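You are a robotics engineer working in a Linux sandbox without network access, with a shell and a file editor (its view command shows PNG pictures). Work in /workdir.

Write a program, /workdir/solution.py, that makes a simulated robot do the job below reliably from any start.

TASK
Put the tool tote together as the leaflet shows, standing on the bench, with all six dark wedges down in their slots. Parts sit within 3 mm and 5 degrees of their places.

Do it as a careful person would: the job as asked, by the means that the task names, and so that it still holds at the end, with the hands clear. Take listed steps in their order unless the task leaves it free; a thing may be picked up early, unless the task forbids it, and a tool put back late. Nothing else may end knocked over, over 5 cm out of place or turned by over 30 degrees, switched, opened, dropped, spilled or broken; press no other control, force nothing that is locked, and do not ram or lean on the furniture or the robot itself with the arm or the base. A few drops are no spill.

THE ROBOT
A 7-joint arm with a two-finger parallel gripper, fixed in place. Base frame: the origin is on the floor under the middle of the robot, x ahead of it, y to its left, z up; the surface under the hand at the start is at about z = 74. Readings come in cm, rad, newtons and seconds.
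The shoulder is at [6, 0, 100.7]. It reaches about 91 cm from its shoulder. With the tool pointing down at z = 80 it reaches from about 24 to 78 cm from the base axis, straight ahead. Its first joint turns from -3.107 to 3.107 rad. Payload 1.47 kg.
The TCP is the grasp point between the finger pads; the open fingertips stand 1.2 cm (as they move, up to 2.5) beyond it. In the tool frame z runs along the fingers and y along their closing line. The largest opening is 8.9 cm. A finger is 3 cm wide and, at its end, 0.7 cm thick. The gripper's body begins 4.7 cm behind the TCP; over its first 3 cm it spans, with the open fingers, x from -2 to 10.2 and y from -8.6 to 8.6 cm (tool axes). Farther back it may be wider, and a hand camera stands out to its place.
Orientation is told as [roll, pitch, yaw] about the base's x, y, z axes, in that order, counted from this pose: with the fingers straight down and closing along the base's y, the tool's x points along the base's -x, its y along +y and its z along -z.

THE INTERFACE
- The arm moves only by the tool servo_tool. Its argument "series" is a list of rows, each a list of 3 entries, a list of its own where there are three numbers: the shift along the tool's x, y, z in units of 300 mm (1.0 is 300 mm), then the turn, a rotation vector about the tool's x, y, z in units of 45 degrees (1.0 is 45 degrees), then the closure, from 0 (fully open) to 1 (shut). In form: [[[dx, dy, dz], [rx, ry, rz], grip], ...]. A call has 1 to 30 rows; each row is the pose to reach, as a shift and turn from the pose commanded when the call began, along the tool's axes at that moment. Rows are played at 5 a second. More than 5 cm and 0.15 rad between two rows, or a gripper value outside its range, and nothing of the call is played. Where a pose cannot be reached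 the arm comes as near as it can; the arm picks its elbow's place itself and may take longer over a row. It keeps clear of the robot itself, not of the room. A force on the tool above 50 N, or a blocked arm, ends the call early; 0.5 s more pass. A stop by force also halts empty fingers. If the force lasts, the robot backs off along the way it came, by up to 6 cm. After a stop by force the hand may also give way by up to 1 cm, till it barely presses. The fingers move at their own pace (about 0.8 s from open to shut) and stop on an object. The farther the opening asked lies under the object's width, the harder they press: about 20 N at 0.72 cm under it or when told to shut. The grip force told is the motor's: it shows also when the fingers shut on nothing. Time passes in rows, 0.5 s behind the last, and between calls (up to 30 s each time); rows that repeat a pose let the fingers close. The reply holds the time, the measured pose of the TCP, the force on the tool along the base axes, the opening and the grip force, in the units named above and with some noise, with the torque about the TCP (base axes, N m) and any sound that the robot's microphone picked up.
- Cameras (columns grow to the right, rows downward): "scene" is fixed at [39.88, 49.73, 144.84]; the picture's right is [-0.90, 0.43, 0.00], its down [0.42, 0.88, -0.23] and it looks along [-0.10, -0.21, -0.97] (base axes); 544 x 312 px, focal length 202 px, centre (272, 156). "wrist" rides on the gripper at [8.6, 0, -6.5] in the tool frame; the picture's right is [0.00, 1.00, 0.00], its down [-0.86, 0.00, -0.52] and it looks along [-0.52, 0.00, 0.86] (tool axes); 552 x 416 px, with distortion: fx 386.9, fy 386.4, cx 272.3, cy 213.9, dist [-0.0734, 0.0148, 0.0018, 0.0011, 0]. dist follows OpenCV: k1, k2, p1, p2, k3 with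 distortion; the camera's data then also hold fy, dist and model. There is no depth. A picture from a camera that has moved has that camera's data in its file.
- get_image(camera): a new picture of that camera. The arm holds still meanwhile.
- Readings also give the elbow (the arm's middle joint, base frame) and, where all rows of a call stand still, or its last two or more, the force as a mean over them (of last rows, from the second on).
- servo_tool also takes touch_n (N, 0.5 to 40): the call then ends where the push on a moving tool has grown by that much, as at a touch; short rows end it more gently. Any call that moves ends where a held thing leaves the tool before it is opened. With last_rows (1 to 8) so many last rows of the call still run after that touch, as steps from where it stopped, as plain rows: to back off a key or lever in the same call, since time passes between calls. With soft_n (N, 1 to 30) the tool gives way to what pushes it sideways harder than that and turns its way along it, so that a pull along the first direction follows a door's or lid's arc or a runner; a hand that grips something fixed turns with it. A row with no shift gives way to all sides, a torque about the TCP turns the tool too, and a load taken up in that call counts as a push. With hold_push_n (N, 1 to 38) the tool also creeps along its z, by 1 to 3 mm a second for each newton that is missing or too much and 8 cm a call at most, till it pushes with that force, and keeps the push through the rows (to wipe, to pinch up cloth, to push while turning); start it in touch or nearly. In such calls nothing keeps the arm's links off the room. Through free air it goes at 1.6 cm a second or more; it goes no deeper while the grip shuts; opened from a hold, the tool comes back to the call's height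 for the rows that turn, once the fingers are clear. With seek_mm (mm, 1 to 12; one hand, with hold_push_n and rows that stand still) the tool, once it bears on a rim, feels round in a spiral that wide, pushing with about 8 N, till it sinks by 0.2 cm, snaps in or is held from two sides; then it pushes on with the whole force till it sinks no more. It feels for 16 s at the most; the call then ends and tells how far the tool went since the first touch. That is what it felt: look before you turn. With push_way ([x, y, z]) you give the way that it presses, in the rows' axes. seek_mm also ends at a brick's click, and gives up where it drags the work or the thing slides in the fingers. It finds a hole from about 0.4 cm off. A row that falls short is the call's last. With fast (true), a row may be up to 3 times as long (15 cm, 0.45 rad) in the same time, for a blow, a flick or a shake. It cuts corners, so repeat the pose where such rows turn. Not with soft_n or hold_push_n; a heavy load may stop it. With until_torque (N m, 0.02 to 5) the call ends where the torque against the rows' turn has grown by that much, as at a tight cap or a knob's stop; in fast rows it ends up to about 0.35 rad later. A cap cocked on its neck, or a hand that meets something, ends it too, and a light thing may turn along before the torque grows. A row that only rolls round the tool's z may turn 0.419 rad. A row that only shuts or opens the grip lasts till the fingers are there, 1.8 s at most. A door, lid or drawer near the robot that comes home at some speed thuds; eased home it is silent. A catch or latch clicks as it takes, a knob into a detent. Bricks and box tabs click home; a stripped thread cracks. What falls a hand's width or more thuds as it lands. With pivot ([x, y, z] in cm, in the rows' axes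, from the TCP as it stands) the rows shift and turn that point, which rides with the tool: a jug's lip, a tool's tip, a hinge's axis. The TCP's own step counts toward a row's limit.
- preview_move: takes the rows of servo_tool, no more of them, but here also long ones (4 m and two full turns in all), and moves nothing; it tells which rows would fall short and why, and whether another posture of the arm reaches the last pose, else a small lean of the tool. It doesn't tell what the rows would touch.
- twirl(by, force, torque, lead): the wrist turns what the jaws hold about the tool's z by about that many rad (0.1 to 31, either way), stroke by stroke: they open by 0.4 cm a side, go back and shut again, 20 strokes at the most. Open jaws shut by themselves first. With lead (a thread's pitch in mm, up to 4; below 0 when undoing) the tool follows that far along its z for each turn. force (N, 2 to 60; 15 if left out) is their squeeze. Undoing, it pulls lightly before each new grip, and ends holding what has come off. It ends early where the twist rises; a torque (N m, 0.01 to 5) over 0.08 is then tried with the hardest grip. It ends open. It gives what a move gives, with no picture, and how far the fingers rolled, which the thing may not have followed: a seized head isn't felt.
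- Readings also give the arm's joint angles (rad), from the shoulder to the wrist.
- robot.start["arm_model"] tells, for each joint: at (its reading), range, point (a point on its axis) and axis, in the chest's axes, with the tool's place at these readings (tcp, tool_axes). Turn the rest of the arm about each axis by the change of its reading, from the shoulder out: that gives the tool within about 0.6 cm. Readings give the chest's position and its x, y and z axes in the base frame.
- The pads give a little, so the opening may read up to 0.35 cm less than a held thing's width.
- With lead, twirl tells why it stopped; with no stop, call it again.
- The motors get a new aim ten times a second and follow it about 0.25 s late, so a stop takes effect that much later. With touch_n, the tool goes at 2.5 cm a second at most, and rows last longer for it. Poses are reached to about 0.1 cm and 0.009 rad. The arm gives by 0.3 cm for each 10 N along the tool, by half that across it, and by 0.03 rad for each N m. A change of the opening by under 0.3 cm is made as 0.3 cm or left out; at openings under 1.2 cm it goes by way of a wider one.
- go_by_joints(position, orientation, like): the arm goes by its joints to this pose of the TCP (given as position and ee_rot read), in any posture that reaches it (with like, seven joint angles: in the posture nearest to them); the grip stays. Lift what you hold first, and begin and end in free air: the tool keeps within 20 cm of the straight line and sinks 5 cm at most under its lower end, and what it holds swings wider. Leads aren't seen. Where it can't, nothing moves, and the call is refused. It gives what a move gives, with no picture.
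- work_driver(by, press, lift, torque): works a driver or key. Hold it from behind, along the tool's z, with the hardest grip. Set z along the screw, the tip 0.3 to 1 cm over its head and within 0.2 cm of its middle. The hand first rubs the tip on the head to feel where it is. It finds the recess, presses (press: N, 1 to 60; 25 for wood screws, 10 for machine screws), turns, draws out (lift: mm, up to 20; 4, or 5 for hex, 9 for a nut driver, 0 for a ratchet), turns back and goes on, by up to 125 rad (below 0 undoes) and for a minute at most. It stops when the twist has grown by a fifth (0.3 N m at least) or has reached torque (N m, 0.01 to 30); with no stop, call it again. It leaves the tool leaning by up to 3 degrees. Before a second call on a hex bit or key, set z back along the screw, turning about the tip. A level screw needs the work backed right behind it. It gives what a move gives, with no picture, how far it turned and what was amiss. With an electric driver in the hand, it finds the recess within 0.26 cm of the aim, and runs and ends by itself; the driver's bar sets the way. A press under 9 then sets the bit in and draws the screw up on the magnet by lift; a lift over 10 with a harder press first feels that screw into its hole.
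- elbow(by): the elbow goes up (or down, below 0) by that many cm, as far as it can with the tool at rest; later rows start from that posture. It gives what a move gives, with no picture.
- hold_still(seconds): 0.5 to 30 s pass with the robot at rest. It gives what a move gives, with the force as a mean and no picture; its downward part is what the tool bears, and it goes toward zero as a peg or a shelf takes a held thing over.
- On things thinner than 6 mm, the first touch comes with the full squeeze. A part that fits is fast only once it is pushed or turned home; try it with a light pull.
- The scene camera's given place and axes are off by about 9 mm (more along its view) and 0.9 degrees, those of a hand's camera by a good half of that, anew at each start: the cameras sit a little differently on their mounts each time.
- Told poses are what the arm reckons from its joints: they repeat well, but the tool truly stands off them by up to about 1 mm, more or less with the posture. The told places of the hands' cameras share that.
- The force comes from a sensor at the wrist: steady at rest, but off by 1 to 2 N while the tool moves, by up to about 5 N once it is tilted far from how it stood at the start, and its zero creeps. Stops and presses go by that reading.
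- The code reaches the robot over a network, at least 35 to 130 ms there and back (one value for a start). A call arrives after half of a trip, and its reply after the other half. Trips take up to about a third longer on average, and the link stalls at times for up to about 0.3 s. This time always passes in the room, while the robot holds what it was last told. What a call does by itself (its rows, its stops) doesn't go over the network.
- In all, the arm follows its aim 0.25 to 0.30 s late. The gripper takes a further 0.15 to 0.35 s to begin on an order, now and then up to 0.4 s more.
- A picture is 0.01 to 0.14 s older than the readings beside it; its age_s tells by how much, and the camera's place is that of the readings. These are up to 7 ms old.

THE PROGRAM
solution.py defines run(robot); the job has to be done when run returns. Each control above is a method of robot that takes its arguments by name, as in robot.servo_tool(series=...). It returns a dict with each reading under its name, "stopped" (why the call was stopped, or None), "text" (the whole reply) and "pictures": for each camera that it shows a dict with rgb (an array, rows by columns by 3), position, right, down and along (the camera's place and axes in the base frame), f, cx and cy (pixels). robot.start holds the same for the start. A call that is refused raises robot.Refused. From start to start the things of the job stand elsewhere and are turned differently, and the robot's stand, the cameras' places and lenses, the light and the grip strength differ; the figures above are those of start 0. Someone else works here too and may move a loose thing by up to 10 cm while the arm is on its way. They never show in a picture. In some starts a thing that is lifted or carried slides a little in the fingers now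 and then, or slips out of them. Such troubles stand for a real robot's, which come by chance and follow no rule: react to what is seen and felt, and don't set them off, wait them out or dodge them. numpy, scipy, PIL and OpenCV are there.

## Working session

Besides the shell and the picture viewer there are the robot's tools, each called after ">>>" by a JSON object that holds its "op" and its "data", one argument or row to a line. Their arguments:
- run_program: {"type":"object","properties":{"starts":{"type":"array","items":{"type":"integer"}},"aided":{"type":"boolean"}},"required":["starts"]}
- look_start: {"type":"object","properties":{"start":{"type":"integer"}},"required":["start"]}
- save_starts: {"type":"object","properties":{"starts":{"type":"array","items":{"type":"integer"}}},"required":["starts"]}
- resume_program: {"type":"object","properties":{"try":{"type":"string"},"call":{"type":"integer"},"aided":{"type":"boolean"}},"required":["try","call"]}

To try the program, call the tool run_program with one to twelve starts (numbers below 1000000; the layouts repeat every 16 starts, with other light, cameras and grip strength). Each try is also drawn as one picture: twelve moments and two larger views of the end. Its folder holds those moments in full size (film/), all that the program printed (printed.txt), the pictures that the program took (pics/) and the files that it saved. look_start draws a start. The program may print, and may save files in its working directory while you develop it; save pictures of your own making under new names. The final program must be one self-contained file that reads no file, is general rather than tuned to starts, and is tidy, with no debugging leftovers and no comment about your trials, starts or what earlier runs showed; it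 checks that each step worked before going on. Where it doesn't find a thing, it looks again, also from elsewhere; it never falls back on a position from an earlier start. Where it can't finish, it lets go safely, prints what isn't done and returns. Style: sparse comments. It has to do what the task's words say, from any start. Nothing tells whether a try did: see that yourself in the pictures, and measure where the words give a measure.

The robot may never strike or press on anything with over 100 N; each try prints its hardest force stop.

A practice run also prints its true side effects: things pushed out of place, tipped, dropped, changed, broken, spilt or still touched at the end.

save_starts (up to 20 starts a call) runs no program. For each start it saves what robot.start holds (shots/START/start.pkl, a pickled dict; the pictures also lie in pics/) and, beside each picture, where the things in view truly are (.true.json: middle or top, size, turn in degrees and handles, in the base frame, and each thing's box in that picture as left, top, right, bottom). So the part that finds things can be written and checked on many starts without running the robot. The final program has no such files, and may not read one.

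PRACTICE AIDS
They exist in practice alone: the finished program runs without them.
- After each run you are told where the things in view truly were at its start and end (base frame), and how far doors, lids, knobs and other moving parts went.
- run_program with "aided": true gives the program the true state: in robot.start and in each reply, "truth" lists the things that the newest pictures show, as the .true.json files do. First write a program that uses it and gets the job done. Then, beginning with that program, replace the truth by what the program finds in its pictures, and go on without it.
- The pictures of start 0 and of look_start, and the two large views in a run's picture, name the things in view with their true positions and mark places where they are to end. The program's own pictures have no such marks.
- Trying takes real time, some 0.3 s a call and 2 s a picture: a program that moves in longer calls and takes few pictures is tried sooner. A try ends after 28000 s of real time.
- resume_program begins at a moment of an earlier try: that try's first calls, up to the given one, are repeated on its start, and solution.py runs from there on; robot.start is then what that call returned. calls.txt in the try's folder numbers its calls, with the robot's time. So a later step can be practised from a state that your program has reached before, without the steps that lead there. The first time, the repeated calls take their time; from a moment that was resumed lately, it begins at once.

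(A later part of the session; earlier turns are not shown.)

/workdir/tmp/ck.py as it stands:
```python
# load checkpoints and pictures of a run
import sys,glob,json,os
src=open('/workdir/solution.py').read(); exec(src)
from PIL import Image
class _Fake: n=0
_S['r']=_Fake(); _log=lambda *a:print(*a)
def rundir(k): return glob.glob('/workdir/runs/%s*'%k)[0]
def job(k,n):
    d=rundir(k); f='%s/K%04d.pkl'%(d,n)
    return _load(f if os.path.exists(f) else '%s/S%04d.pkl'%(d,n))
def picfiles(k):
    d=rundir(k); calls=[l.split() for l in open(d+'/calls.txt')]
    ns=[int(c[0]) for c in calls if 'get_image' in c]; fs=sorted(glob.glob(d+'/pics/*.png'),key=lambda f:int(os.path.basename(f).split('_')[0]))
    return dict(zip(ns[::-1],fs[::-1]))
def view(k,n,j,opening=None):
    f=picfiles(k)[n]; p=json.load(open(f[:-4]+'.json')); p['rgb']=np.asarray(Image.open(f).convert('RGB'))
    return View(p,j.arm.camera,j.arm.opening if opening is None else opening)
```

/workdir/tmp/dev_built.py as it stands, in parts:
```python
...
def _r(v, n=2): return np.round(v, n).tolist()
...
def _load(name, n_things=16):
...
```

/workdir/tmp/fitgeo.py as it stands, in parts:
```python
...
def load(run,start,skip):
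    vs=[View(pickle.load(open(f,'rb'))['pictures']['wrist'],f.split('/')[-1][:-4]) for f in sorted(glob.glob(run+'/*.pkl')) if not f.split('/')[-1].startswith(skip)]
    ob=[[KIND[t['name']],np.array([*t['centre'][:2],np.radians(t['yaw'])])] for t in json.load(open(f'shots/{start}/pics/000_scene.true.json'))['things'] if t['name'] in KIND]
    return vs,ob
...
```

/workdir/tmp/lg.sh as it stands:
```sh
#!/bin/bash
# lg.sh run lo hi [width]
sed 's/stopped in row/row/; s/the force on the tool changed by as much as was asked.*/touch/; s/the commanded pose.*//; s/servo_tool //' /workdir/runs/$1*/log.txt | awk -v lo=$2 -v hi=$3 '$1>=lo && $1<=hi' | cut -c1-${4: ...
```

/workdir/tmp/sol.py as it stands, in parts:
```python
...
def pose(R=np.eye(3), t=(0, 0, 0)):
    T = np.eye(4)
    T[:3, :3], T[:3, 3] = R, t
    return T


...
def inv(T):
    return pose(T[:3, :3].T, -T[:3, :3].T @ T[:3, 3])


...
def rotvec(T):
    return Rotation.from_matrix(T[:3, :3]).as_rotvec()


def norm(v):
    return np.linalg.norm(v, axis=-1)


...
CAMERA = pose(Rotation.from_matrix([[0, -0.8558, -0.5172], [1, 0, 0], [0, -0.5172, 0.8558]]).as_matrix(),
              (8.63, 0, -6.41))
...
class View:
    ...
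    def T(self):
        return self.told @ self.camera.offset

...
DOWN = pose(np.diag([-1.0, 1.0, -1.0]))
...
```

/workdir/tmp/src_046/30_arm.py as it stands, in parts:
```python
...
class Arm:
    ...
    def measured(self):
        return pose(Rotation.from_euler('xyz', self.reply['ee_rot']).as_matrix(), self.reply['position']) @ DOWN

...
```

View /workdir/tmp/v.png

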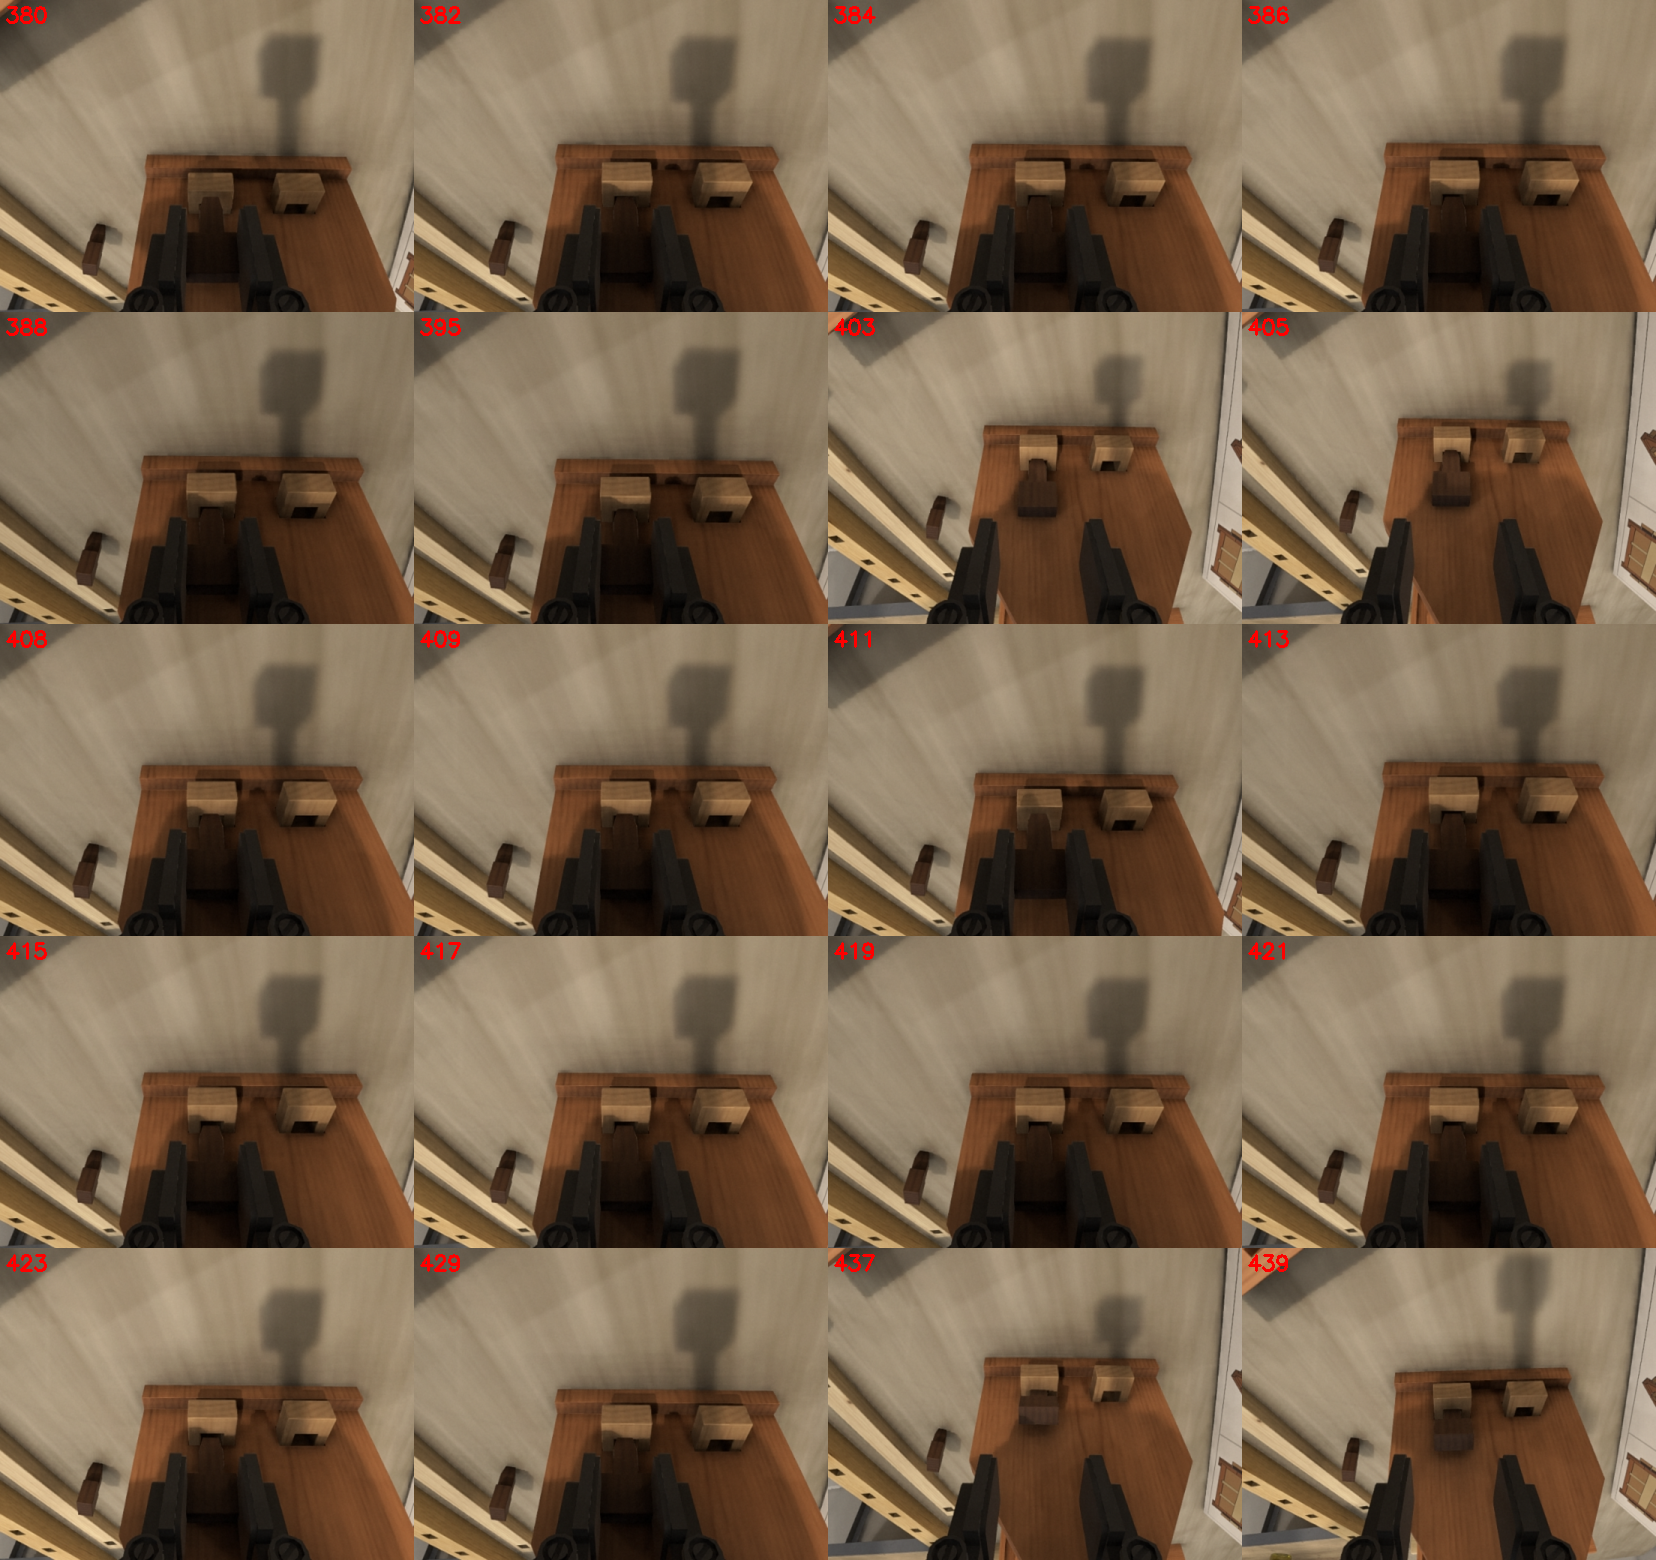

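```bash
cd /workdir; bash tmp/lg.sh 047_start324 743 1030 190 | grep -v "stir\|^ *[0-9]* *force" | cut -c1-190 | head -90
```

```text
 743 look  tote 0.84/437 [46.19, 35.57, 73.87]  
 743 check True False [0.03, -0.06, -0.0] [0.0, -0.0, -0.002]
 743 == next handle bar done 10 clock 1337.3 cpu 221
 743 take handle bar [29.0, 28.9, 74.6] G [7.5, 0.0, 2.6] tilt 0.0 w 2.4 goal 20.9
 747 look  tote 0.57/23 [46.19, 35.57, 73.86] [-0.0, -0.0] 
 750 look held 0.62/135 d[-0.02, -0.01, 0.13] r[-0.0, 0.001, -0.003] tote 0.00/0 [46.19, 35.57, 73.86] [-0.0, -0.0] 
 750   opening 2.4
 750   route low 51 7 top 20.4
 754 look held 0.80/134 d[0.01, -0.01, 0.06] r[-0.0, 0.005, -0.002] left 26.32 miss [[-0.0, 10.8, 66.8]] rot [0.002, -0.011, 0.007] tote 0.88/296 [46.21, 35.61, 73.86] [-0.0, -0.0] 
 754   route short 0 7 top 19.4
 756 look held 0.74/134 d[0.01, -0.01, 0.07] r[-0.0, 0.005, -0.001] left 26.63 miss [[-0.0, -0.0, 0.8]] rot [-0.003, -0.007, -0.002] tote 0.93/330 [46.21, 35.6, 73.88] [-0.0, -0.0] 
 756 align 25.4 0
 758 look held 0.73/104 d[-0.02, -0.01, 0.03] r[-0.0, 0.008, -0.0] left 25.97 miss [[-0.0, -0.1, -3.1]] rot [-0.001, -0.007, 0.004] tote 0.92/373 [46.19, 35.62, 73.89] [-0.0, 0.0] 
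 760 look held 0.80/100 d[0.02, -0.01, -0.0] r[-0.0, 0.009, -0.001] left 25.77 miss [[-0.0, -0.0, -2.0]] rot [-0.001, -0.001, -0.002] tote 0.91/374 [46.2, 35.61, 73.89] [0.0, 0.0] 
 762 look held 0.78/100 d[0.02, -0.01, 0.0] r[-0.0, 0.009, -0.001] left 25.81 miss [[-0.0, 0.8, -2.7]] rot [0.003, -0.001, -0.001] tote 0.90/375 [46.2, 35.59, 73.9] [0.0, 0.0] 
 764 look held 0.76/102 d[0.01, -0.01, -0.0] r[-0.0, 0.009, -0.001] left 25.85 miss [[-0.0, 0.2, -2.4]] rot [0.002, 0.003, -0.001] tote 0.91/373 [46.2, 35.6, 73.91] [0.0, -0.0] 
 766 look held 0.80/102 d[0.02, -0.01, 0.0] r[-0.0, 0.009, -0.001] left 25.82 miss [[-0.0, -0.1, -2.5]] rot [0.001, -0.006, -0.002] tote 0.91/375 [46.18, 35.59, 73.89] [0.0, -0.0] 
 768 look held 0.77/100 d[0.02, -0.01, -0.0] r[-0.0, 0.009, -0.001] left 25.81 miss [[-0.0, 0.9, -2.7]] rot [0.001, -0.002, 0.002] tote 0.91/376 [46.19, 35.6, 73.9] [0.0, -0.0] 
 770 look held 0.79/103 d[-0.05, -0.01, -0.03] r[0.0, 0.012, -0.001] left 25.91 miss [[-0.0, 0.5, -1.4]] rot [0.002, -0.007, 0.0] tote 0.91/373 [46.19, 35.61, 73.91] [-0.0, -0.0] 
 780   creep True steps 9 of 0.91 F [-0.4, -0.3, -0.5, -0.5, -0.5, -0.1, -0.2, 0.2, 0.8, 0.7]
 781 look held 0.81/94 d[0.02, -0.01, -0.03] r[-0.0, 0.01, -0.001] left 25.46 miss [[-0.0, 0.1, -2.1]] rot [-0.0, 0.002, -0.0] tote 0.78/370 [46.16, 35.69, 73.9] [0.022, 0.024] 
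 781 withdraw
 782 align 25.4 1
 784 look held 0.78/92 d[0.01, -0.01, -0.04] r[-0.0, 0.01, -0.001] left 25.53 miss [[-0.0, 0.5, -3.0]] rot [0.0, -0.005, 0.004] tote 0.87/383 [46.19, 35.64, 73.88] [0.0, 0.001] 
 786 look held 0.78/98 d[0.01, -0.01, -0.03] r[-0.0, 0.01, -0.001] left 25.81 miss [[-0.0, -1.0, -3.0]] rot [0.002, -0.001, -0.006] tote 0.90/376 [46.17, 35.62, 73.91] [0.0, -0.0] 
 788 look held 0.77/98 d[0.01, -0.01, -0.03] r[-0.0, 0.01, -0.001] left 25.84 miss [[-0.0, 0.7, -3.1]] rot [-0.003, -0.001, 0.002] tote 0.91/374 [46.2, 35.61, 73.91] [0.0, -0.0] 
 790 look held 0.78/98 d[0.01, -0.01, -0.03] r[-0.0, 0.01, -0.001] left 25.82 miss [[-0.0, -0.3, -2.6]] rot [0.002, -0.002, -0.004] tote 0.90/376 [46.18, 35.61, 73.9] [-0.0, 0.0] 
 792 look held 0.78/98 d[0.01, -0.01, -0.03] r[-0.0, 0.01, -0.0] left 25.80 miss [[-0.0, 0.0, -2.6]] rot [0.001, 0.003, -0.003] tote 0.91/375 [46.17, 35.61, 73.89] [0.0, -0.0] 
 794 look held 0.77/98 d[0.01, -0.01, -0.03] r[-0.0, 0.01, -0.001] left 25.83 miss [[-0.0, 0.5, -2.9]] rot [0.001, -0.004, -0.002] tote 0.91/375 [46.19, 35.59, 73.89] [0.0, 0.0] 
 796 look held 0.76/99 d[0.01, -0.01, -0.03] r[-0.0, 0.01, -0.001] left 25.88 miss [[-0.0, 0.2, -3.3]] rot [-0.001, 0.003, 0.002] tote 0.91/374 [46.16, 35.63, 73.9] [0.0, 0.0] 
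 806   creep True steps 9 of 0.88 F [-0.7, -0.6, -0.6, -0.5, -0.5, -0.4, -0.3, -0.2, -0.1, 0.2]
 807 look held 0.83/95 d[-0.13, -0.02, 0.0] r[-0.0, 0.075, 0.001] left 25.33 miss [[-0.3, 0.1, -0.2]] rot [-0.002, -0.061, -0.001] tote 0.90/378 [46.15, 35.62, 73.93] [0.022, 0.022] 
 807 withdraw
 808 align 25.4 2
 810 look held 0.78/95 d[-0.13, -0.02, -0.0] r[-0.0, 0.075, 0.001] left 25.63 miss [[-0.0, 0.4, -3.3]] rot [0.004, -0.001, -0.002] tote 0.85/380 [46.17, 35.6, 73.92] [0.0, -0.001] 
 812 look held 0.78/101 d[-0.13, -0.02, -0.0] r[-0.0, 0.075, 0.001] left 25.88 miss [[-0.0, 0.1, -2.4]] rot [-0.005, -0.004, 0.004] tote 0.86/366 [46.18, 35.61, 73.9] [0.0, -0.0] 
 814 look held 0.76/101 d[-0.13, -0.02, -0.0] r[-0.0, 0.075, 0.001] left 25.86 miss [[-0.0, -0.2, -2.3]] rot [0.002, -0.002, -0.002] tote 0.86/374 [46.18, 35.61, 73.9] [-0.0, -0.0] 
 816 look held 0.75/101 d[-0.13, -0.02, 0.0] r[-0.0, 0.075, 0.001] left 25.84 miss [[-0.0, -0.0, -2.6]] rot [0.001, 0.0, 0.004] tote 0.84/374 [46.18, 35.6, 73.91] [0.0, -0.0] 
 818 look held 0.76/101 d[-0.13, -0.02, -0.0] r[-0.0, 0.075, 0.001] left 25.81 miss [[-0.0, 0.3, -2.2]] rot [-0.001, -0.003, 0.004] tote 0.85/374 [46.17, 35.59, 73.9] [0.0, -0.0] 
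 820 look held 0.76/99 d[-0.13, -0.02, 0.0] r[-0.0, 0.075, 0.001] left 25.83 miss [[-0.0, 0.3, -3.4]] rot [0.001, 0.003, 0.0] tote 0.82/373 [46.18, 35.59, 73.9] [-0.0, 0.0] 
 822 look held 0.77/101 d[-0.13, -0.02, -0.0] r[-0.0, 0.075, 0.001] left 25.89 miss [[-0.0, 0.0, -2.7]] rot [-0.001, 0.001, 0.002] tote 0.86/356 [46.17, 35.61, 73.89] [-0.0, -0.0] 
 832   creep True steps 9 of 0.89 F [-0.6, -0.6, -0.5, -0.7, -0.7, -0.3, -0.1, 0.3, 0.8, 1.1]
 833 look held 0.78/93 d[-0.13, -0.02, 0.0] r[-0.0, 0.075, 0.001] left 25.54 miss [[-0.0, 0.1, -2.6]] rot [-0.001, -0.001, -0.001] tote 0.84/342 [46.18, 35.53, 74.0] [0.045, 0.043] 
 833 withdraw
 834 align 25.4 3
 836 look held 0.77/92 d[-0.13, -0.02, -0.0] r[-0.0, 0.075, 0.001] left 25.53 miss [[-0.0, 0.7, -3.5]] rot [0.0, -0.007, 0.001] tote 0.75/374 [46.14, 35.63, 73.88] [0.0, 0.002] 
 838 look held 0.74/96 d[-0.13, -0.02, -0.0] r[-0.0, 0.075, 0.001] left 25.76 miss [[0.0, -0.1, -3.4]] rot [-0.0, 0.0, -0.001] tote 0.81/380 [46.14, 35.6, 73.88] [-0.0, 0.0] 
 840 look held 0.75/97 d[-0.13, -0.02, -0.0] r[-0.0, 0.075, 0.001] left 25.85 miss [[-0.0, 0.5, -4.3]] rot [0.001, -0.0, 0.004] tote 0.83/380 [46.15, 35.62, 73.92] [0.0, 0.0] 
 842 look held 0.74/98 d[-0.13, -0.02, -0.0] r[-0.0, 0.075, 0.001] left 25.81 miss [[-0.0, -0.2, -3.8]] rot [0.007, 0.001, -0.002] tote 0.85/374 [46.15, 35.62, 73.89] [-0.0, 0.0] 
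 844 look held 0.76/99 d[-0.14, -0.02, 0.0] r[-0.0, 0.075, 0.001] left 25.88 miss [[-0.0, -0.2, -3.7]] rot [0.0, -0.003, 0.001] tote 0.86/375 [46.13, 35.63, 73.89] [-0.0, 0.0] 
 846 look held 0.74/97 d[-0.14, -0.02, 0.0] r[-0.0, 0.075, 0.001] left 25.84 miss [[-0.0, 0.4, -3.6]] rot [-0.004, 0.002, 0.001] tote 0.83/368 [46.15, 35.64, 73.91] [0.0, 0.0] 
 848 look held 0.75/98 d[-0.13, -0.02, 0.0] r[-0.0, 0.075, 0.001] left 25.90 miss [[-0.0, -0.6, -4.1]] rot [-0.0, 0.001, -0.002] tote 0.83/356 [46.16, 35.63, 73.9] [0.0, 0.0] 
 858   creep False steps 9 of 0.9 F [-1.1, -0.7, -0.5, -0.6, -0.4, -0.4, 0.1, 0.1, 0.1, 1.0]
 859 look held 0.79/94 d[-0.14, -0.02, -0.0] r[-0.0, 0.075, 0.001] left 25.62 miss [[-0.0, -0.6, -3.5]] rot [-0.001, 0.001, -0.002] tote 0.88/340 [46.15, 35.59, 73.98] [0.045, 0.044] 
 859 withdraw
 860 align 25.4 4
 862 look held 0.79/90 d[-0.14, -0.02, -0.0] r[-0.0, 0.075, 0.001] left 25.44 miss [[-0.0, 1.2, -2.5]] rot [0.001, -0.006, 0.002] tote 0.81/380 [46.12, 35.66, 73.9] [0.0, 0.002] 
 864 look held 0.77/98 d[-0.13, -0.02, -0.0] r[-0.0, 0.075, 0.001] left 25.80 miss [[-0.0, 0.1, -2.8]] rot [0.002, -0.002, -0.004] tote 0.83/376 [46.14, 35.64, 73.89] [0.0, 0.0] 
 866 look held 0.76/98 d[-0.14, -0.02, -0.0] r[-0.0, 0.076, 0.001] left 25.86 miss [[-0.0, 0.3, -3.2]] rot [-0.0, -0.001, 0.002] tote 0.84/377 [46.13, 35.63, 73.89] [-0.0, 0.0] 
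 868 look held 0.76/99 d[-0.14, -0.02, -0.0] r[-0.0, 0.076, 0.001] left 25.87 miss [[-0.0, 0.7, -2.7]] rot [0.002, 0.003, -0.001] tote 0.83/358 [46.13, 35.63, 73.88] [-0.0, 0.0] 
 870 look held 0.77/97 d[-0.14, -0.02, -0.0] r[-0.0, 0.076, 0.001] left 25.86 miss [[-0.0, 0.7, -2.9]] rot [-0.004, 0.001, 0.002] tote 0.83/365 [46.13, 35.64, 73.9] [-0.0, 0.0] 
 872 look held 0.76/97 d[-0.14, -0.02, -0.0] r[-0.0, 0.076, 0.001] left 25.79 miss [[-0.0, 0.5, -3.1]] rot [-0.001, 0.001, 0.004] tote 0.82/378 [46.11, 35.63, 73.89] [0.0, 0.0] 
 874 look held 0.78/97 d[-0.14, -0.02, -0.0] r[-0.0, 0.076, 0.001] left 25.81 miss [[-0.0, 0.7, -3.0]] rot [-0.001, -0.002, 0.001] tote 0.82/380 [46.11, 35.64, 73.91] [0.0, 0.0] 
 883   creep True steps 8 of 0.81 F [-0.6, -0.6, -0.7, -0.8, -0.4, -0.4, -0.2, 0.2, 0.0]
 884 look held 0.79/92 d[-0.14, -0.02, -0.0] r[-0.0, 0.075, 0.001] left 25.48 miss [[-0.0, 0.7, -2.4]] rot [-0.002, -0.004, 0.001] tote 0.73/372 [46.09, 35.76, 73.92] [0.022, 0.023] 
 884 withdraw
 885 align 25.4 5
 887 look held 0.76/91 d[-0.13, -0.02, -0.01] r[-0.0, 0.076, 0.001] left 25.52 miss [[-0.0, -0.5, -3.0]] rot [0.001, -0.003, -0.001] tote 0.87/382 [46.11, 35.62, 73.89] [0.0, 0.0] 
 889 look held 0.77/100 d[-0.13, -0.02, -0.01] r[-0.0, 0.076, 0.001] left 25.87 miss [[0.0, -0.8, -2.8]] rot [0.001, 0.003, 0.001] tote 0.84/357 [46.13, 35.65, 73.9] [0.0, -0.0] 
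 891 look held 0.78/100 d[-0.13, -0.02, -0.01] r[-0.0, 0.076, 0.001] left 25.86 miss [[-0.0, -0.7, -2.2]] rot [0.001, -0.005, 0.0] tote 0.85/378 [46.11, 35.65, 73.91] [0.0, -0.0] 
 893 look held 0.78/100 d[-0.13, -0.02, -0.01] r[-0.0, 0.076, 0.001] left 25.86 miss [[-0.0, -0.3, -2.8]] rot [0.001, -0.001, -0.002] tote 0.83/376 [46.11, 35.67, 73.91] [-0.0, -0.0] 
 895 look held 0.78/98 d[-0.13, -0.02, -0.0] r[-0.0, 0.076, 0.001] left 25.80 miss [[-0.0, -0.4, -2.9]] rot [-0.002, -0.002, -0.002] tote 0.85/377 [46.13, 35.63, 73.92] [-0.0, -0.0] 
 897 look held 0.76/98 d[-0.14, -0.02, -0.0] r[-0.0, 0.076, 0.001] left 25.84 miss [[-0.0, -0.3, -2.4]] rot [-0.002, 0.002, 0.002] tote 0.82/366 [46.12, 35.64, 73.91] [-0.0, -0.0] 
 899 look held 0.80/100 d[-0.13, -0.02, -0.01] r[-0.0, 0.076, 0.001] left 25.87 miss [[0.0, -0.6, -2.5]] rot [-0.002, -0.002, -0.001] tote 0.85/375 [46.12, 35.64, 73.91] [0.0, -0.0] 
 909   creep True steps 9 of 0.87 F [-0.9, -0.7, -0.7, -0.6, -0.7, -0.5, -0.3, 0.0, 0.4, 0.7]
 910 look held 0.76/93 d[-0.14, -0.02, -0.0] r[-0.0, 0.075, 0.001] left 25.57 miss [[0.0, -0.5, -2.9]] rot [-0.002, -0.003, -0.001] tote 0.86/341 [46.13, 35.62, 73.98] [0.045, 0.044] 
 910 withdraw
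 911 align 25.4 6
 913 look held 0.80/91 d[-0.13, -0.02, -0.01] r[-0.0, 0.075, 0.001] left 25.44 miss [[-0.0, 0.3, -1.9]] rot [0.003, -0.003, 0.003] tote 0.85/382 [46.09, 35.66, 73.88] [-0.0, 0.001] 
 915 look held 0.77/102 d[-0.13, -0.02, -0.01] r[-0.0, 0.076, 0.001] left 25.84 miss [[-0.0, 0.7, -1.1]] rot [-0.002, -0.005, 0.002] tote 0.85/377 [46.12, 35.68, 73.91] [0.0, 0.0] 
 917 look held 0.78/101 d[-0.13, -0.02, -0.01] r[-0.0, 0.076, 0.001] left 25.83 miss [[-0.0, -0.2, -1.0]] rot [-0.002, -0.002, -0.001] tote 0.83/375 [46.1, 35.69, 73.89] [0.0, 0.001] 
 919 look held 0.78/101 d[-0.13, -0.02, -0.01] r[-0.0, 0.076, 0.001] left 25.86 miss [[0.0, -0.1, -1.2]] rot [0.005, 0.0, 0.001] tote 0.81/358 [46.12, 35.68, 73.89] [-0.0, 0.001] 
 921 look held 0.78/102 d[-0.13, -0.02, -0.01] r[-0.0, 0.076, 0.001] left 25.84 miss [[0.0, -0.6, -0.8]] rot [-0.001, -0.003, 0.0] tote 0.84/377 [46.08, 35.67, 73.88] [0.0, 0.0] 
 923 look held 0.77/99 d[-0.14, -0.02, -0.01] r[-0.0, 0.076, 0.001] left 25.84 miss [[-0.0, 0.0, -1.6]] rot [0.002, 0.003, 0.001] tote 0.80/360 [46.08, 35.7, 73.9] [-0.0, 0.001] 
 925 look held 0.78/101 d[-0.13, -0.02, -0.01] r[-0.0, 0.076, 0.001] left 25.86 miss [[-0.0, 0.5, -1.3]] rot [-0.001, 0.001, 0.002] tote 0.81/362 [46.11, 35.7, 73.91] [0.0, 0.0] 
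 935   creep True steps 9 of 0.86 F [-0.8, -0.8, -0.7, -0.7, -0.7, -0.7, -0.7, -0.7, -0.7, -0.7]
 936 look held 0.77/71 d[-0.14, -0.02, -0.0] r[-0.0, 0.076, 0.001] left 24.95 miss [[-0.0, -0.1, -1.2]] rot [-0.0, 0.002, 0.002] tote 0.82/389 [46.1, 35.67, 73.9] [0.0, 0.0] 
 936 feed 20.95
 938   ! row 4: touch
 941 look held 0.76/70 d[-0.15, -0.02, -0.0] r[-0.0, 0.076, 0.001] left 24.97 miss [[-0.0, 0.3, -1.8]] rot [0.002, 0.021, 0.0] tote 0.86/387 [46.1, 35.66, 73.9] [0.0, 0.0] 
```

```bash
cd /workdir; export OMP_NUM_THREADS=1; sed -n 1,95p src/30_arm.py; cat > tmp/t41.py <<'E'
exec(open('/workdir/tmp/ck.py').read())
for f in sorted(glob.glob(rundir('047_start324')+'/K*.pkl')):
    n=int(f[-8:-4])
    if n in (743,747,750,754,756,758,760,762,781,784,915,936,941) or (n>960 and n%7==0):
        j=_load(f); a=j.arm
        print(n,_r(a.T[:3,3],1),'off',_r((a.measured-a.T)[:3,3]),_r(rotvec(a.measured@inv(a.T)),3),'q',_r(a.joints),'F',a.reply['ft_force'])
        if n in(756,758): print(a.reply['text'][:700])
E
python3 tmp/t41.py | cut -c1-700 | head -60
```

```text
# ---------------------------------------------------------------- arm

DOWN = pose(np.diag([-1.0, 1.0, -1.0]))
FULL = 8.88
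LOWEST, HIGHEST = np.array([[-1.5, -1.3, -1, 0.5, -1.7, 0.2, -2.65], [2.0, 1.5, 1, 3.08, 1.7, 2.7, 2.65]])


class Trouble(Exception):
    """A step went otherwise than planned."""


class Arm:
    def __init__(self, robot):
        self.robot, self.reply, self.camera = robot, robot.start, Camera()
        model = robot.start['arm_model']
        chest = pose(np.transpose(robot.start['chest axes']), robot.start['chest position'])
        self.zero, self.pivots = np.array(model['at']), carry(chest, model['point'])
        self.axes = unit(np.array(model['axis']) @ chest[:3, :3].T)
        self.twists = [pose(np.cross(np.eye(3), axis), np.cross(pivot, axis)) * np.c_[[1, 1, 1, 0]]
                       for pivot, axis in zip(self.pivots, self.axes)]
        self.home = chest @ pose(np.transpose(model['tool_axes']), model['tcp'])
        self.shoulder = self.pivots[1]
        self.T, self.asked = self.measured, FULL

    @property
    def measured(self):
        return pose(Rotation.from_euler('xyz', self.reply['ee_rot']).as_matrix(), self.reply['position']) @ DOWN

    @property
    def opening(self):
        return self.reply['opening']

    @property
    def joints(self):
        return np.array(self.reply['joint angles'])

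    def forward(self, q):
        """Tool poses, and the joints' pivots and axes, for rows of joint angles."""
        T, pivots, axes = np.tile(np.eye(4), (len(q), 1, 1)), [], []
        for pivot, axis, K, angle in zip(self.pivots, self.axes, self.twists, (q - self.zero).T[..., None, None]):
            pivots.append(T[:, :3, :3] @ pivot + T[:, :3, 3])
            axes.append(T[:, :3, :3] @ axis)
            T = T @ (np.eye(4) + np.sin(angle) * K + (1 - np.cos(angle)) * (K @ K))
        return T @ self.home, np.stack(pivots, 1), np.stack(axes, 1)

    def solve(self, goals):
        """Joint angles with the elbow up for a stack of tool poses, and which of these are within reach."""
        goals = np.reshape(goals, (-1, 4, 4))
        azimuth = heading((goals[:, :3, 3] - 25 * goals[:, :3, 2] - self.shoulder).T)
        q = np.tile([0, 0.3, 0, 1.5, 0, 1.3, 0], (len(goals), 1))
        q[:, 0], q[:, 6] = azimuth, wrap(azimuth - heading(goals[:, :3, 0].T))
        used = [0, 1, 3, 4, 5, 6]
        for _ in range(12):
            T, pivots, axes = self.forward(q)
            error = np.c_[goals[:, :3, 3] - T[:, :3, 3], 15 * np.cross(T[:, :3, :3], goals[:, :3, :3], axis=1).sum(2)]
            reached = norm(error) < 0.03
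            if reached.all():
                break
            J = np.dstack([np.cross(axes, T[:, None, :3, 3] - pivots), 30 * axes])[:, used]
            change = np.linalg.solve(J @ J.transpose(0, 2, 1) + 0.5 * np.eye(6), J @ error[..., None])[..., 0]
            q[:, used] += change / np.maximum(1, np.abs(change).max(1) / 0.6)[:, None]
            q = np.clip(q, LOWEST, HIGHEST)
        return q, reached & (norm((pivots[:, 5] - self.shoulder)[:, :2]) > 15)

    def links(self, q):
        """Points in the forearm and the wrist for rows of joint angles."""
        pivots = self.forward(q)[1]
        return np.stack([pivots[:, 3], (pivots[:, 3] + pivots[:, 5]) / 2, pivots[:, 5], pivots[:, 6]], 1)

    def swing(self, A, B):
        """How far the hand has to turn between two poses, as its camera cannot pass on the robot's side."""
        bearings = heading((np.array([A, B])[:, :3, 3] - self.shoulder).T)
        return abs(np.subtract(*(bearings - wrap(bearings - heading(np.c_[A[:, 0], B[:, 0]])))))

    def between(self, qa, qb):
        ends = self.forward(np.array([qa, qb]))[0]
        sweep = np.abs(qb - qa)
        n = int(max(norm(ends[0, :3, 3] - ends[1, :3, 3]) / 1.8, (sweep[0] + sweep[4:].sum()) / 0.1)) + 2
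        return list(self.forward(np.linspace(qa, qb, n))[0])

    def follow(self, poses, opening=None, **options):
        """Plays the poses as rows. Tells whether the last was reached with no stop."""
        if opening is not None:
            self.asked = opening
        poses = [T for A, B in zip([self.T, *poses], poses) for T in line(A, B, 4.5, 0.13)]
        for first in range(0, len(poses), 25):
            part = poses[first:first + 25]
            rows = [[(D[:3, 3] / 30).tolist(), (rotvec(D) / (np.pi / 4)).tolist(), 1 - self.asked / FULL]
                    for D in inv(self.T) @ np.array(part)]
            self.reply = self.robot.servo_tool(series=rows, **options)
            self.T = part[-1]
            if self.reply['stopped'] or 'out of reach' in self.reply['text']:
                self.T = self.measured
                return False
743 [44.4, 38.6, 86.6] off [-0.06, -0.05, 0.11] [0.005, 0.007, 0.0] q [0.51, 0.36, 0.31, 1.89, -0.14, 0.9, 0.36] F [-0.3, 0.5, 0.4]
747 [23.7, 34.3, 82.4] off [-0.09, -0.08, 0.13] [0.001, 0.004, 0.001] q [0.62, -0.04, 0.47, 2.54, 0.04, 0.64, -1.29] F [-0.4, 0.4, 0.5]
750 [23.8, 34.2, 76.4] off [-0.11, -0.03, 0.18] [0.001, 0.004, -0.001] q [0.63, 0.16, 0.44, 2.56, -0.14, 0.44, -1.16] F [-0.2, 0.6, 0.4]
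754 [54.7, 19.0, 97.0] off [-0.0, -0.09, -0.1] [0.004, 0.005, 0.003] q [0.29, 0.18, 0.09, 1.82, -0.01, 1.15, -1.72] F [-0.5, 0.4, -0.2]
756 [55.7, 19.2, 90.4] off [-0.03, -0.05, -0.07] [0.007, 0.002, 0.0] q [0.28, 0.27, 0.09, 1.89, -0.03, 0.98, -1.71] F [-0.2, 0.2, 0.1]
clock: 1374.1
position: [55.7, 19.19, 90.35]
ee_rot: [0.002, 0.002, -1.045]
ft_force: [-0.2, 0.2, 0.1]
wrist_torque: [0.03, 0.04, 0.0]
opening: 2.4
gripper_force: 28.2
joint angles: [0.284, 0.269, 0.091, 1.89, -0.028, 0.983, -1.709]
elbow: [18.2, 4.12, 127.6]
joints allow a turn about the tool's z of: [4.887, -1.396]
chest position: [-0.02, 0.01, 100.7]
chest axes: [[1.0, 0.0, 0.0], [0.0, 1.0, 0.0], [0.0, 0.0, 1.0]]
758 [55.4, 19.9, 89.9] off [0.03, -0.04, -0.01] [0.003, 0.002, 0.004] q [0.29, 0.27, 0.1, 1.9, -0.04, 0.97, -1.7] F [-0.2, 0.5, -0.2]
clock: 1377.1
position: [55.39, 19.82, 89.94]
ee_rot: [0.0, -0.002, -1.04]
ft_force: [-0.2, 0.5, -0.2]
wrist_torque: [-0.02, 0.03, 0.0]
opening: 2.4
gripper_force: 27.4
joint angles: [0.293, 0.274, 0.098, 1.897, -0.035, 0.972, -1.696]
elbow: [18.21, 4.2, 127.5]
joints allow a turn about the tool's z of: [4.887, -1.396]
chest position: [-0.02, 0.01, 100.7]
chest axes: [[1.0, 0.0, 0.0], [0.0, 1.0, 0.0], [0.0, 0.0, 1.0]]
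760 [55.3, 20.0, 90.0] off [0.02, -0.04, 0.03] [0.004, 0.001, 0.001] q [0.3, 0.27, 0.1, 1.9, -0.04, 0.97, -1.68] F [-0.3, 0.5, 0.3]
762 [55.3, 19.9, 90.0] off [-0.06, -0.06, 0.0] [0.003, 0.003, 0.001] q [0.3, 0.27, 0.1, 1.9, -0.04, 0.98, -1.68] F [-0.2, 0.5, 0.0]
781 [54.9, 20.7, 90.0] off [0.05, -0.14, 0.06] [-0.0, 0.002, 0.003] q [0.3, 0.27, 0.11, 1.9, -0.05, 0.97, -1.66] F [-0.2, -0.6, 1.5]
784 [55.2, 20.2, 89.9] off [-0.04, -0.12, 0.0] [0.002, 0.004, 0.004] q [0.29, 0.27, 0.11, 1.9, -0.04, 0.97, -1.68] F [-0.5, 0.0, 0.5]
915 [55.2, 20.2, 90.1] off [-0.06, -0.12, -0.03] [0.003, 0.005, 0.004] q [0.32, 0.26, 0.1, 1.91, -0.12, 0.96, -1.62] F [-0.4, 0.4, -0.1]
936 [54.7, 21.0, 90.1] off [0.01, -0.09, 0.01] [0.002, 0.004, 0.004] q [0.33, 0.26, 0.11, 1.91, -0.13, 0.97, -1.59] F [-0.7, 0.7, -0.4]
941 [54.7, 20.9, 90.2] off [0.0, 0.0, -0.02] [0.003, 0.002, 0.0] q [0.34, 0.26, 0.11, 1.91, -0.15, 0.97, -1.57] F [-0.6, 0.3, 2.7]
994 [59.0, 13.8, 89.5] off [-0.04, -0.05, -0.05] [0.001, 0.001, -0.001] q [0.53, 0.32, -0.28, 1.86, 0.02, 0.95, 1.3] F [-0.4, 0.6, -0.2]
1001 [56.2, 18.6, 89.3] off [0.0, -0.03, 0.01] [-0.002, 0.001, 0.004] q [0.6, 0.29, -0.24, 1.9, 0.0, 0.95, 1.41] F [-0.3, 0.3, -0.4]
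1008 [54.2, 22.0, 89.3] off [0.02, 0.01, 0.0] [0.0, 0.0, 0.0] q [0.65, 0.28, -0.22, 1.92, -0.01, 0.94, 1.48] F [-0.8, 0.5, 0.4]
1057 [44.5, 38.4, 89.6] off [0.07, -0.0, -0.0] [0.004, -0.002, -0.003] q [0.59, 0.32, 0.21, 1.85, -0.07, 0.98, -1.27] F [0.6, 0.7, -0.2]
1092 [44.2, 39.1, 88.1] off [0.07, 0.03, 0.05] [0.006, -0.005, -0.001] q [0.62, 0.36, 0.22, 1.83, -0.16, 0.98, -1.18] F [0.3, 0.8, 0.7]
1106 [44.6, 38.0, 88.8] off [0.12, 0.07, 0.08] [0.0, -0.001, -0.005] q [0.55, 0.33, 0.24, 1.86, -0.07, 0.96, -1.28] F [-0.8, 0.0, -0.5]
1141 [44.3, 38.8, 88.7] off [0.03, 0.03, 0.15] [0.004, -0.002, -0.004] q [0.59, 0.36, 0.25, 1.81, -0.16, 1.01, -1.18] F [-0.3, 0.7, 0.7]
1155 [44.8, 37.8, 89.5] off [0.09, 0.05, 0.1] [0.003, -0.002, -0.004] q [0.52, 0.32, 0.27, 1.86, -0.08, 0.97, -1.28] F [-0.5, 0.3, 0.9]
1204 [44.9, 37.6, 88.9] off [0.12, 0.05, 0.13] [0.003, 0.001, -0.004] q [0.54, 0.33, 0.25, 1.86, -0.1, 0.97, -1.26] F [-0.1, 0.3, -1.0]
1253 [45.1, 37.4, 88.7] off [-0.03, 0.01, -0.04] [-0.003, -0.001, 0.002] q [0.49, 0.32, 0.29, 1.89, -0.07, 0.94, -1.29] F [1.2, 0.1, 1.8]
1295 [44.3, 39.2, 94.6] off [0.03, 0.02, 0.06] [0.002, 0.001, 0.001] q [0.59, 0.33, 0.26, 1.68, -0.14, 1.2, -1.2] F [-0.6, -0.1, 1.2]
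1302 [44.6, 38.2, 89.2] off [0.03, -0.05, -0.0] [-0.006, -0.002, 0.002] q [0.55, 0.33, 0.26, 1.85, -0.12, 0.98, -1.23] F [0.8, -0.3, 1.6]
1337 [44.9, 37.4, 89.3] off [-0.0, 0.09, -0.01] [0.004, 0.001, 0.001] q [0.52, 0.31, 0.28, 1.87, -0.1, 0.96, -1.26] F [0.3, 0.5, 1.4]
1372 [44.6, 38.1, 88.1] off [-0.01, 0.07, 0.05] [-0.001, 0.003, 0.0] q [0.55, 0.37, 0.28, 1.83, -0.18, 1.01, -1.18] F [0.0, 1.0, 2.1]
1386 [45.1, 37.1, 88.9] off [-0.0, 0.06, -0.01] [0.007, 0.004, 0.001] q [0.48, 0.32, 0.3, 1.88, -0.11, 0.96, -1.25] F [-0.1, 0.1, 0.8]
1407 [45.1, 37.0, 88.9] off [0.01, 0.04, -0.05] [-0.001, -0.001, 0.002] q [0.48, 0.32, 0.31, 1.88, -0.11, 0.96, -1.26] F [-0.7, 0.4, 1.7]
1456 [45.1, 36.9, 89.4] off [0.02, 0.06, 0.01] [-0.0, 0.0, 0.004] q [0.45, 0.31, 0.34, 1.88, -0.12, 0.97, -1.26] F [-1.0, 0.4, 1.2]
1519 [44.9, 37.1, 89.4] off [0.03, -0.04, -0.03] [0.002, 0.008, 0.002] q [0.77, 0.3, -0.0, 1.87, -0.01, 0.97, -1.31] F [-0.3, 0.0, 1.7]
1568 [45.1, 36.6, 89.3] off [0.07, -0.03, -0.0] [-0.005, -0.002, 0.005] q [0.7, 0.29, 0.05, 1.9, 0.01, 0.95, -1.35] F [0.8, 0.2, 2.2]
1603 [44.3, 38.1, 95.3] off [0.02, -0.02, 0.03] [-0.002, 0.003, -0.003] q [0.7, 0.24, 0.08, 1.78, 0.02, 1.11, -1.31] F [-0.3, 0.2, 0.9]
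1624 [44.8, 36.9, 89.8] off [0.04, 0.05, -0.03] [-0.0, 0.006, 0.001] q [0.72, 0.31, 0.09, 1.84, -0.15, 1.03, -1.19] F [0.4, 0.8, 0.6]
1638 [44.9, 36.7, 89.7] off [0.1, -0.01, -0.02] [0.0, 0.004, -0.002] q [0.71, 0.31, 0.09, 1.85, -0.14, 1.02, -1.2] F [-0.2, 0.4, 0.7]
1673 [44.8, 36.7, 89.8] off [0.07, -0.0, -0.01] [0.001, 0.001, -0.002] q [0.74, 0.3, 0.06, 1.85, -0.13, 1.02, -1.19] F [0.0, 0.5, 0.5]
```

```bash
cd /workdir; export OMP_NUM_THREADS=1; sed -n 28,110p src/20_vision.py; cat > tmp/t42.py <<'E'
exec(open('/workdir/tmp/ck.py').read())
k='047_start324'
for n in (86,200,300,480,747,756,758,760,784):
  try:
    j=job(k,n); v=view(k,n,j); a=j.arm
    o=inv(a.measured)@v.tool
    print(n,_r(o[:3,3]),_r(rotvec(o),3),'cam',_r(a.camera.offset[:3,3]),_r(rotvec(a.camera.offset),3))
  except Exception as e: print(n,repr(e))
E
python3 tmp/t42.py
```

```text
def finger_blocks(opening, margin=0.0):
    y, tip, m = opening / 2, tip_reach(opening), margin
    return np.array(mirrored([box(-1.5 - m, 1.5 + m, y - m / 3, y + 0.75 + m, tip - 1.9, tip + m),
                              box(-1.5 - m, 1.5 + m, y - m / 3, y + 1.35 + m, -4.7, tip - 1.8 + m)], Y))


def sample(image, uv):
    flat = np.asarray(uv, np.float32).reshape(-1, 2)
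    pad = -len(flat) % 512
    grid = np.r_[flat, np.zeros((pad, 2), np.float32)].reshape(-1, 512, 2)
    out = cv2.remap(image, grid, None, cv2.INTER_LINEAR, borderMode=cv2.BORDER_REPLICATE)
    return out.reshape(-1, *image.shape[2:])[:len(flat)].reshape(*uv.shape[:-1], *image.shape[2:])


def tone_shares(colour, burnt):
    """How well each pixel suits each tone. Where a channel is burnt out, its colour is only a lower bound."""
    like = dict.fromkeys(TONES, 0)
    for tone, modes in TONES.items():
        for mean, spread in modes:
            off = (colour - np.float32(mean)) / np.float32(spread)
            off[burnt & (off < 0)] = 0
            like[tone] += (1 + np.einsum('ijk,ijk->ij', off, off) / 4) ** -4 / np.float32(np.prod(spread) ** 0.5)
    ground = like['bench'] + like['grey']
    rivals = 0.15 * (sum(like.values()) - ground)
    return {tone: l / (l + 0.01 + rivals + (ground - l if tone in ('bench', 'grey') else ground - 0.15 * l))
            for tone, l in like.items()}


class Camera:
    """What is learnt about a camera: how it sits on its mount and how it shows the bench."""

    def __init__(self):
        self.offset, self.bench, self.grey = np.eye(4), None, None

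    def develop(self, take):
        """A picture from take(). If it is nearly black, it is made up of many."""
        picture = take()
        if np.percentile(picture['rgb'], 95) > 15:
            return picture
        frames = np.float32([picture['rgb']] + [take()['rgb'] for _ in range(23)])
        mean, levels, grain = frames.mean(0), np.linspace(-2, 60, 600), np.percentile(frames.std(0), 70)
        cut_at_black = grain * (levels * ndtr(levels) + np.exp(-0.5 * levels ** 2) / np.sqrt(2 * np.pi))
        light = np.interp(cv2.GaussianBlur(mean, (0, 0), 0.7), cut_at_black, grain * levels).clip(0)
        self.grey = self.grey or max(0.1, np.median(light[..., 1]))
        return {**picture, 'rgb': np.minimum(255, 140 * (light / self.grey + 0.02) ** (1 / 2.3))}


class View:
    def __init__(self, picture, camera, opening=None):
        self.camera, self.opening = camera, opening
        axes = np.c_[picture['right'], picture['down'], picture['along']]
        self.told = pose(Rotation.from_matrix(axes).as_matrix(), picture['position'])
        self.tool = self.told @ inv(CAMERA)
        self.focal = np.array([picture['f'], picture.get('fy', picture['f'])])
        self.centre = np.array([picture['cx'], picture['cy']]) - 0.5
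        self.dist = picture.get('dist', np.zeros(5))
        rgb = np.asarray(picture['rgb'], np.float32)
        self.size = np.array(rgb.shape[1::-1])
        self.image = cv2.GaussianBlur(rgb, (0, 0), 0.6)
        log = np.log(cv2.GaussianBlur(rgb, (0, 0), 1.0) + 4)
        self.colour = np.dstack([log[..., 0] - log[..., 1], log[..., 1] - log[..., 2], log[..., 1]])
        self.shares = None

    @property
    def T(self):
        return self.told @ self.camera.offset

    def tone(self, name):
        if self.shares is None:
            colour = self.colour - self.camera.bench
            plain = (np.abs(colour) < [0.025, 0.03, 0.7]).all(2)
            if plain.mean() > 0.1:
                colour[..., 2] -= np.clip(np.percentile(colour[plain, 2], 60), -0.3, 0.3)
            self.shares = tone_shares(colour, self.image[..., [0, 1, 1]] > 250)
            self.shares['paper'] = cv2.morphologyEx(  # the drawings on it count as paper
                self.shares['paper'], cv2.MORPH_CLOSE, cv2.getStructuringElement(cv2.MORPH_CROSS, (91, 91)))
        return self.shares[name]

    def project(self, points):
        c = carry(inv(self.T), points)
        depth = np.maximum(c[..., 2], 1)
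        x, y = c[..., 0] / depth, c[..., 1] / depth
86 [-0.22, 0.04, 0.34] [-0.0, -0.001, -0.001] cam [-0.45, -0.44, -1.65] [-0.004, 0.003, -0.005]
200 [-0.22, -0.01, 0.38] [0.001, -0.002, 0.0] cam [-0.45, -0.44, -1.65] [-0.004, 0.003, -0.005]
300 [-0.2, 0.02, 0.34] [0.001, -0.001, -0.0] cam [-0.45, -0.44, -1.65] [-0.004, 0.003, -0.005]
480 [-0.2, 0.0, 0.35] [0.002, -0.001, -0.002] cam [-0.45, -0.44, -1.65] [-0.004, 0.003, -0.005]
747 [-0.22, 0.04, 0.33] [-0.003, 0.001, 0.0] cam [-0.45, -0.44, -1.65] [-0.004, 0.003, -0.005]
756 [-0.22, 0.03, 0.36] [-0.001, -0.0, 0.001] cam [-0.45, -0.44, -1.65] [-0.004, 0.003, -0.005]
758 [-0.21, 0.01, 0.38] [-0.002, 0.001, -0.001] cam [-0.45, -0.44, -1.65] [-0.004, 0.003, -0.005]
760 [-0.19, 0.0, 0.36] [-0.001, -0.0, 0.0] cam [-0.45, -0.44, -1.65] [-0.004, 0.003, -0.005]
784 [-0.15, 0.07, 0.35] [-0.002, 0.001, -0.0] cam [-0.45, -0.44, -1.65] [-0.004, 0.003, -0.005]
```

```bash
cd /workdir; export OMP_NUM_THREADS=1; grep -n "CAMERA\|\.tool" src/[1-9]*.py | cut -c1-190; cat > tmp/t43.py <<'E'
exec(open('/workdir/tmp/ck.py').read())
rows=[]
for f in sorted(glob.glob('shots/*/start.pkl'),key=lambda f:int(f.split('/')[1])):
    s=pickle.load(open(f,'rb')); p=s['pictures']['wrist']
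    M=pose(Rotation.from_euler('xyz',s['ee_rot']).as_matrix(),s['position'])@DOWN
    told=pose(Rotation.from_matrix(np.c_[p['right'],p['down'],p['along']]).as_matrix(),p['position'])
    o=inv(M)@told@inv(CAMERA); rows.append([int(f.split('/')[1]),*o[:3,3],*rotvec(o),p['f']])
rows=np.array(rows); print(len(rows)); print(rows[:,1:].std(0).round(3), np.abs(rows[:,1:]).max(0).round(3))
print(np.percentile(norm(rows[:,1:4]),[10,50,80,90,95,99]).round(2))
for r in rows[norm(rows[:,1:4])>0.12][:25]: print(_r(r,3))
E
python3 tmp/t43.py
```

```text
src/20_vision.py:4:CAMERA = pose(Rotation.from_matrix([[0, -0.8558, -0.5172], [1, 0, 0], [0, -0.5172, 0.8558]]).as_matrix(),
src/20_vision.py:81:        self.tool = self.told @ inv(CAMERA)
src/20_vision.py:126:        return [] if self.opening is None else carry(self.tool, finger_blocks(self.opening, 0.15))
src/40_bench.py:252:                          @ pose(CAMERA[:3, :3]) @ shift(0, 0, -distance * far) @ inv(CAMERA)
src/40_bench.py:255:            eye = (T @ CAMERA)[:3, 3]
src/45_lookout.py:172:        thing.T = view.tool @ self.first_hold
src/45_lookout.py:173:        pads = self.pads_frame(view.tool)
src/45_lookout.py:175:        bite = carry(inv(pads), thing.corners)[:, 2].max() - carry(inv(pads) @ view.tool, PAD)[:, 2].min()
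src/45_lookout.py:204:            self.hold = inv(view.tool) @ fit.T
src/45_lookout.py:207:        thing.T = view.tool @ self.hold
src/60_job.py:145:            off = inv(commanded) @ view.tool
156
[0.025 0.02  0.034 0.001 0.001 0.001 0.   ] [1.510e-01 5.400e-02 2.780e-01 3.000e-03 2.000e-03 3.000e-03 3.869e+02]
[0.02 0.03 0.04 0.05 0.06 0.18]
[1061.0, -0.151, 0.004, 0.278, 0.001, -0.0, -0.0, 386.9]
[1096.0, -0.117, -0.014, 0.204, -0.0, 0.0, -0.001, 386.9]
[1202.0, 0.112, -0.001, 0.083, -0.001, 0.0, -0.0, 386.9]
```

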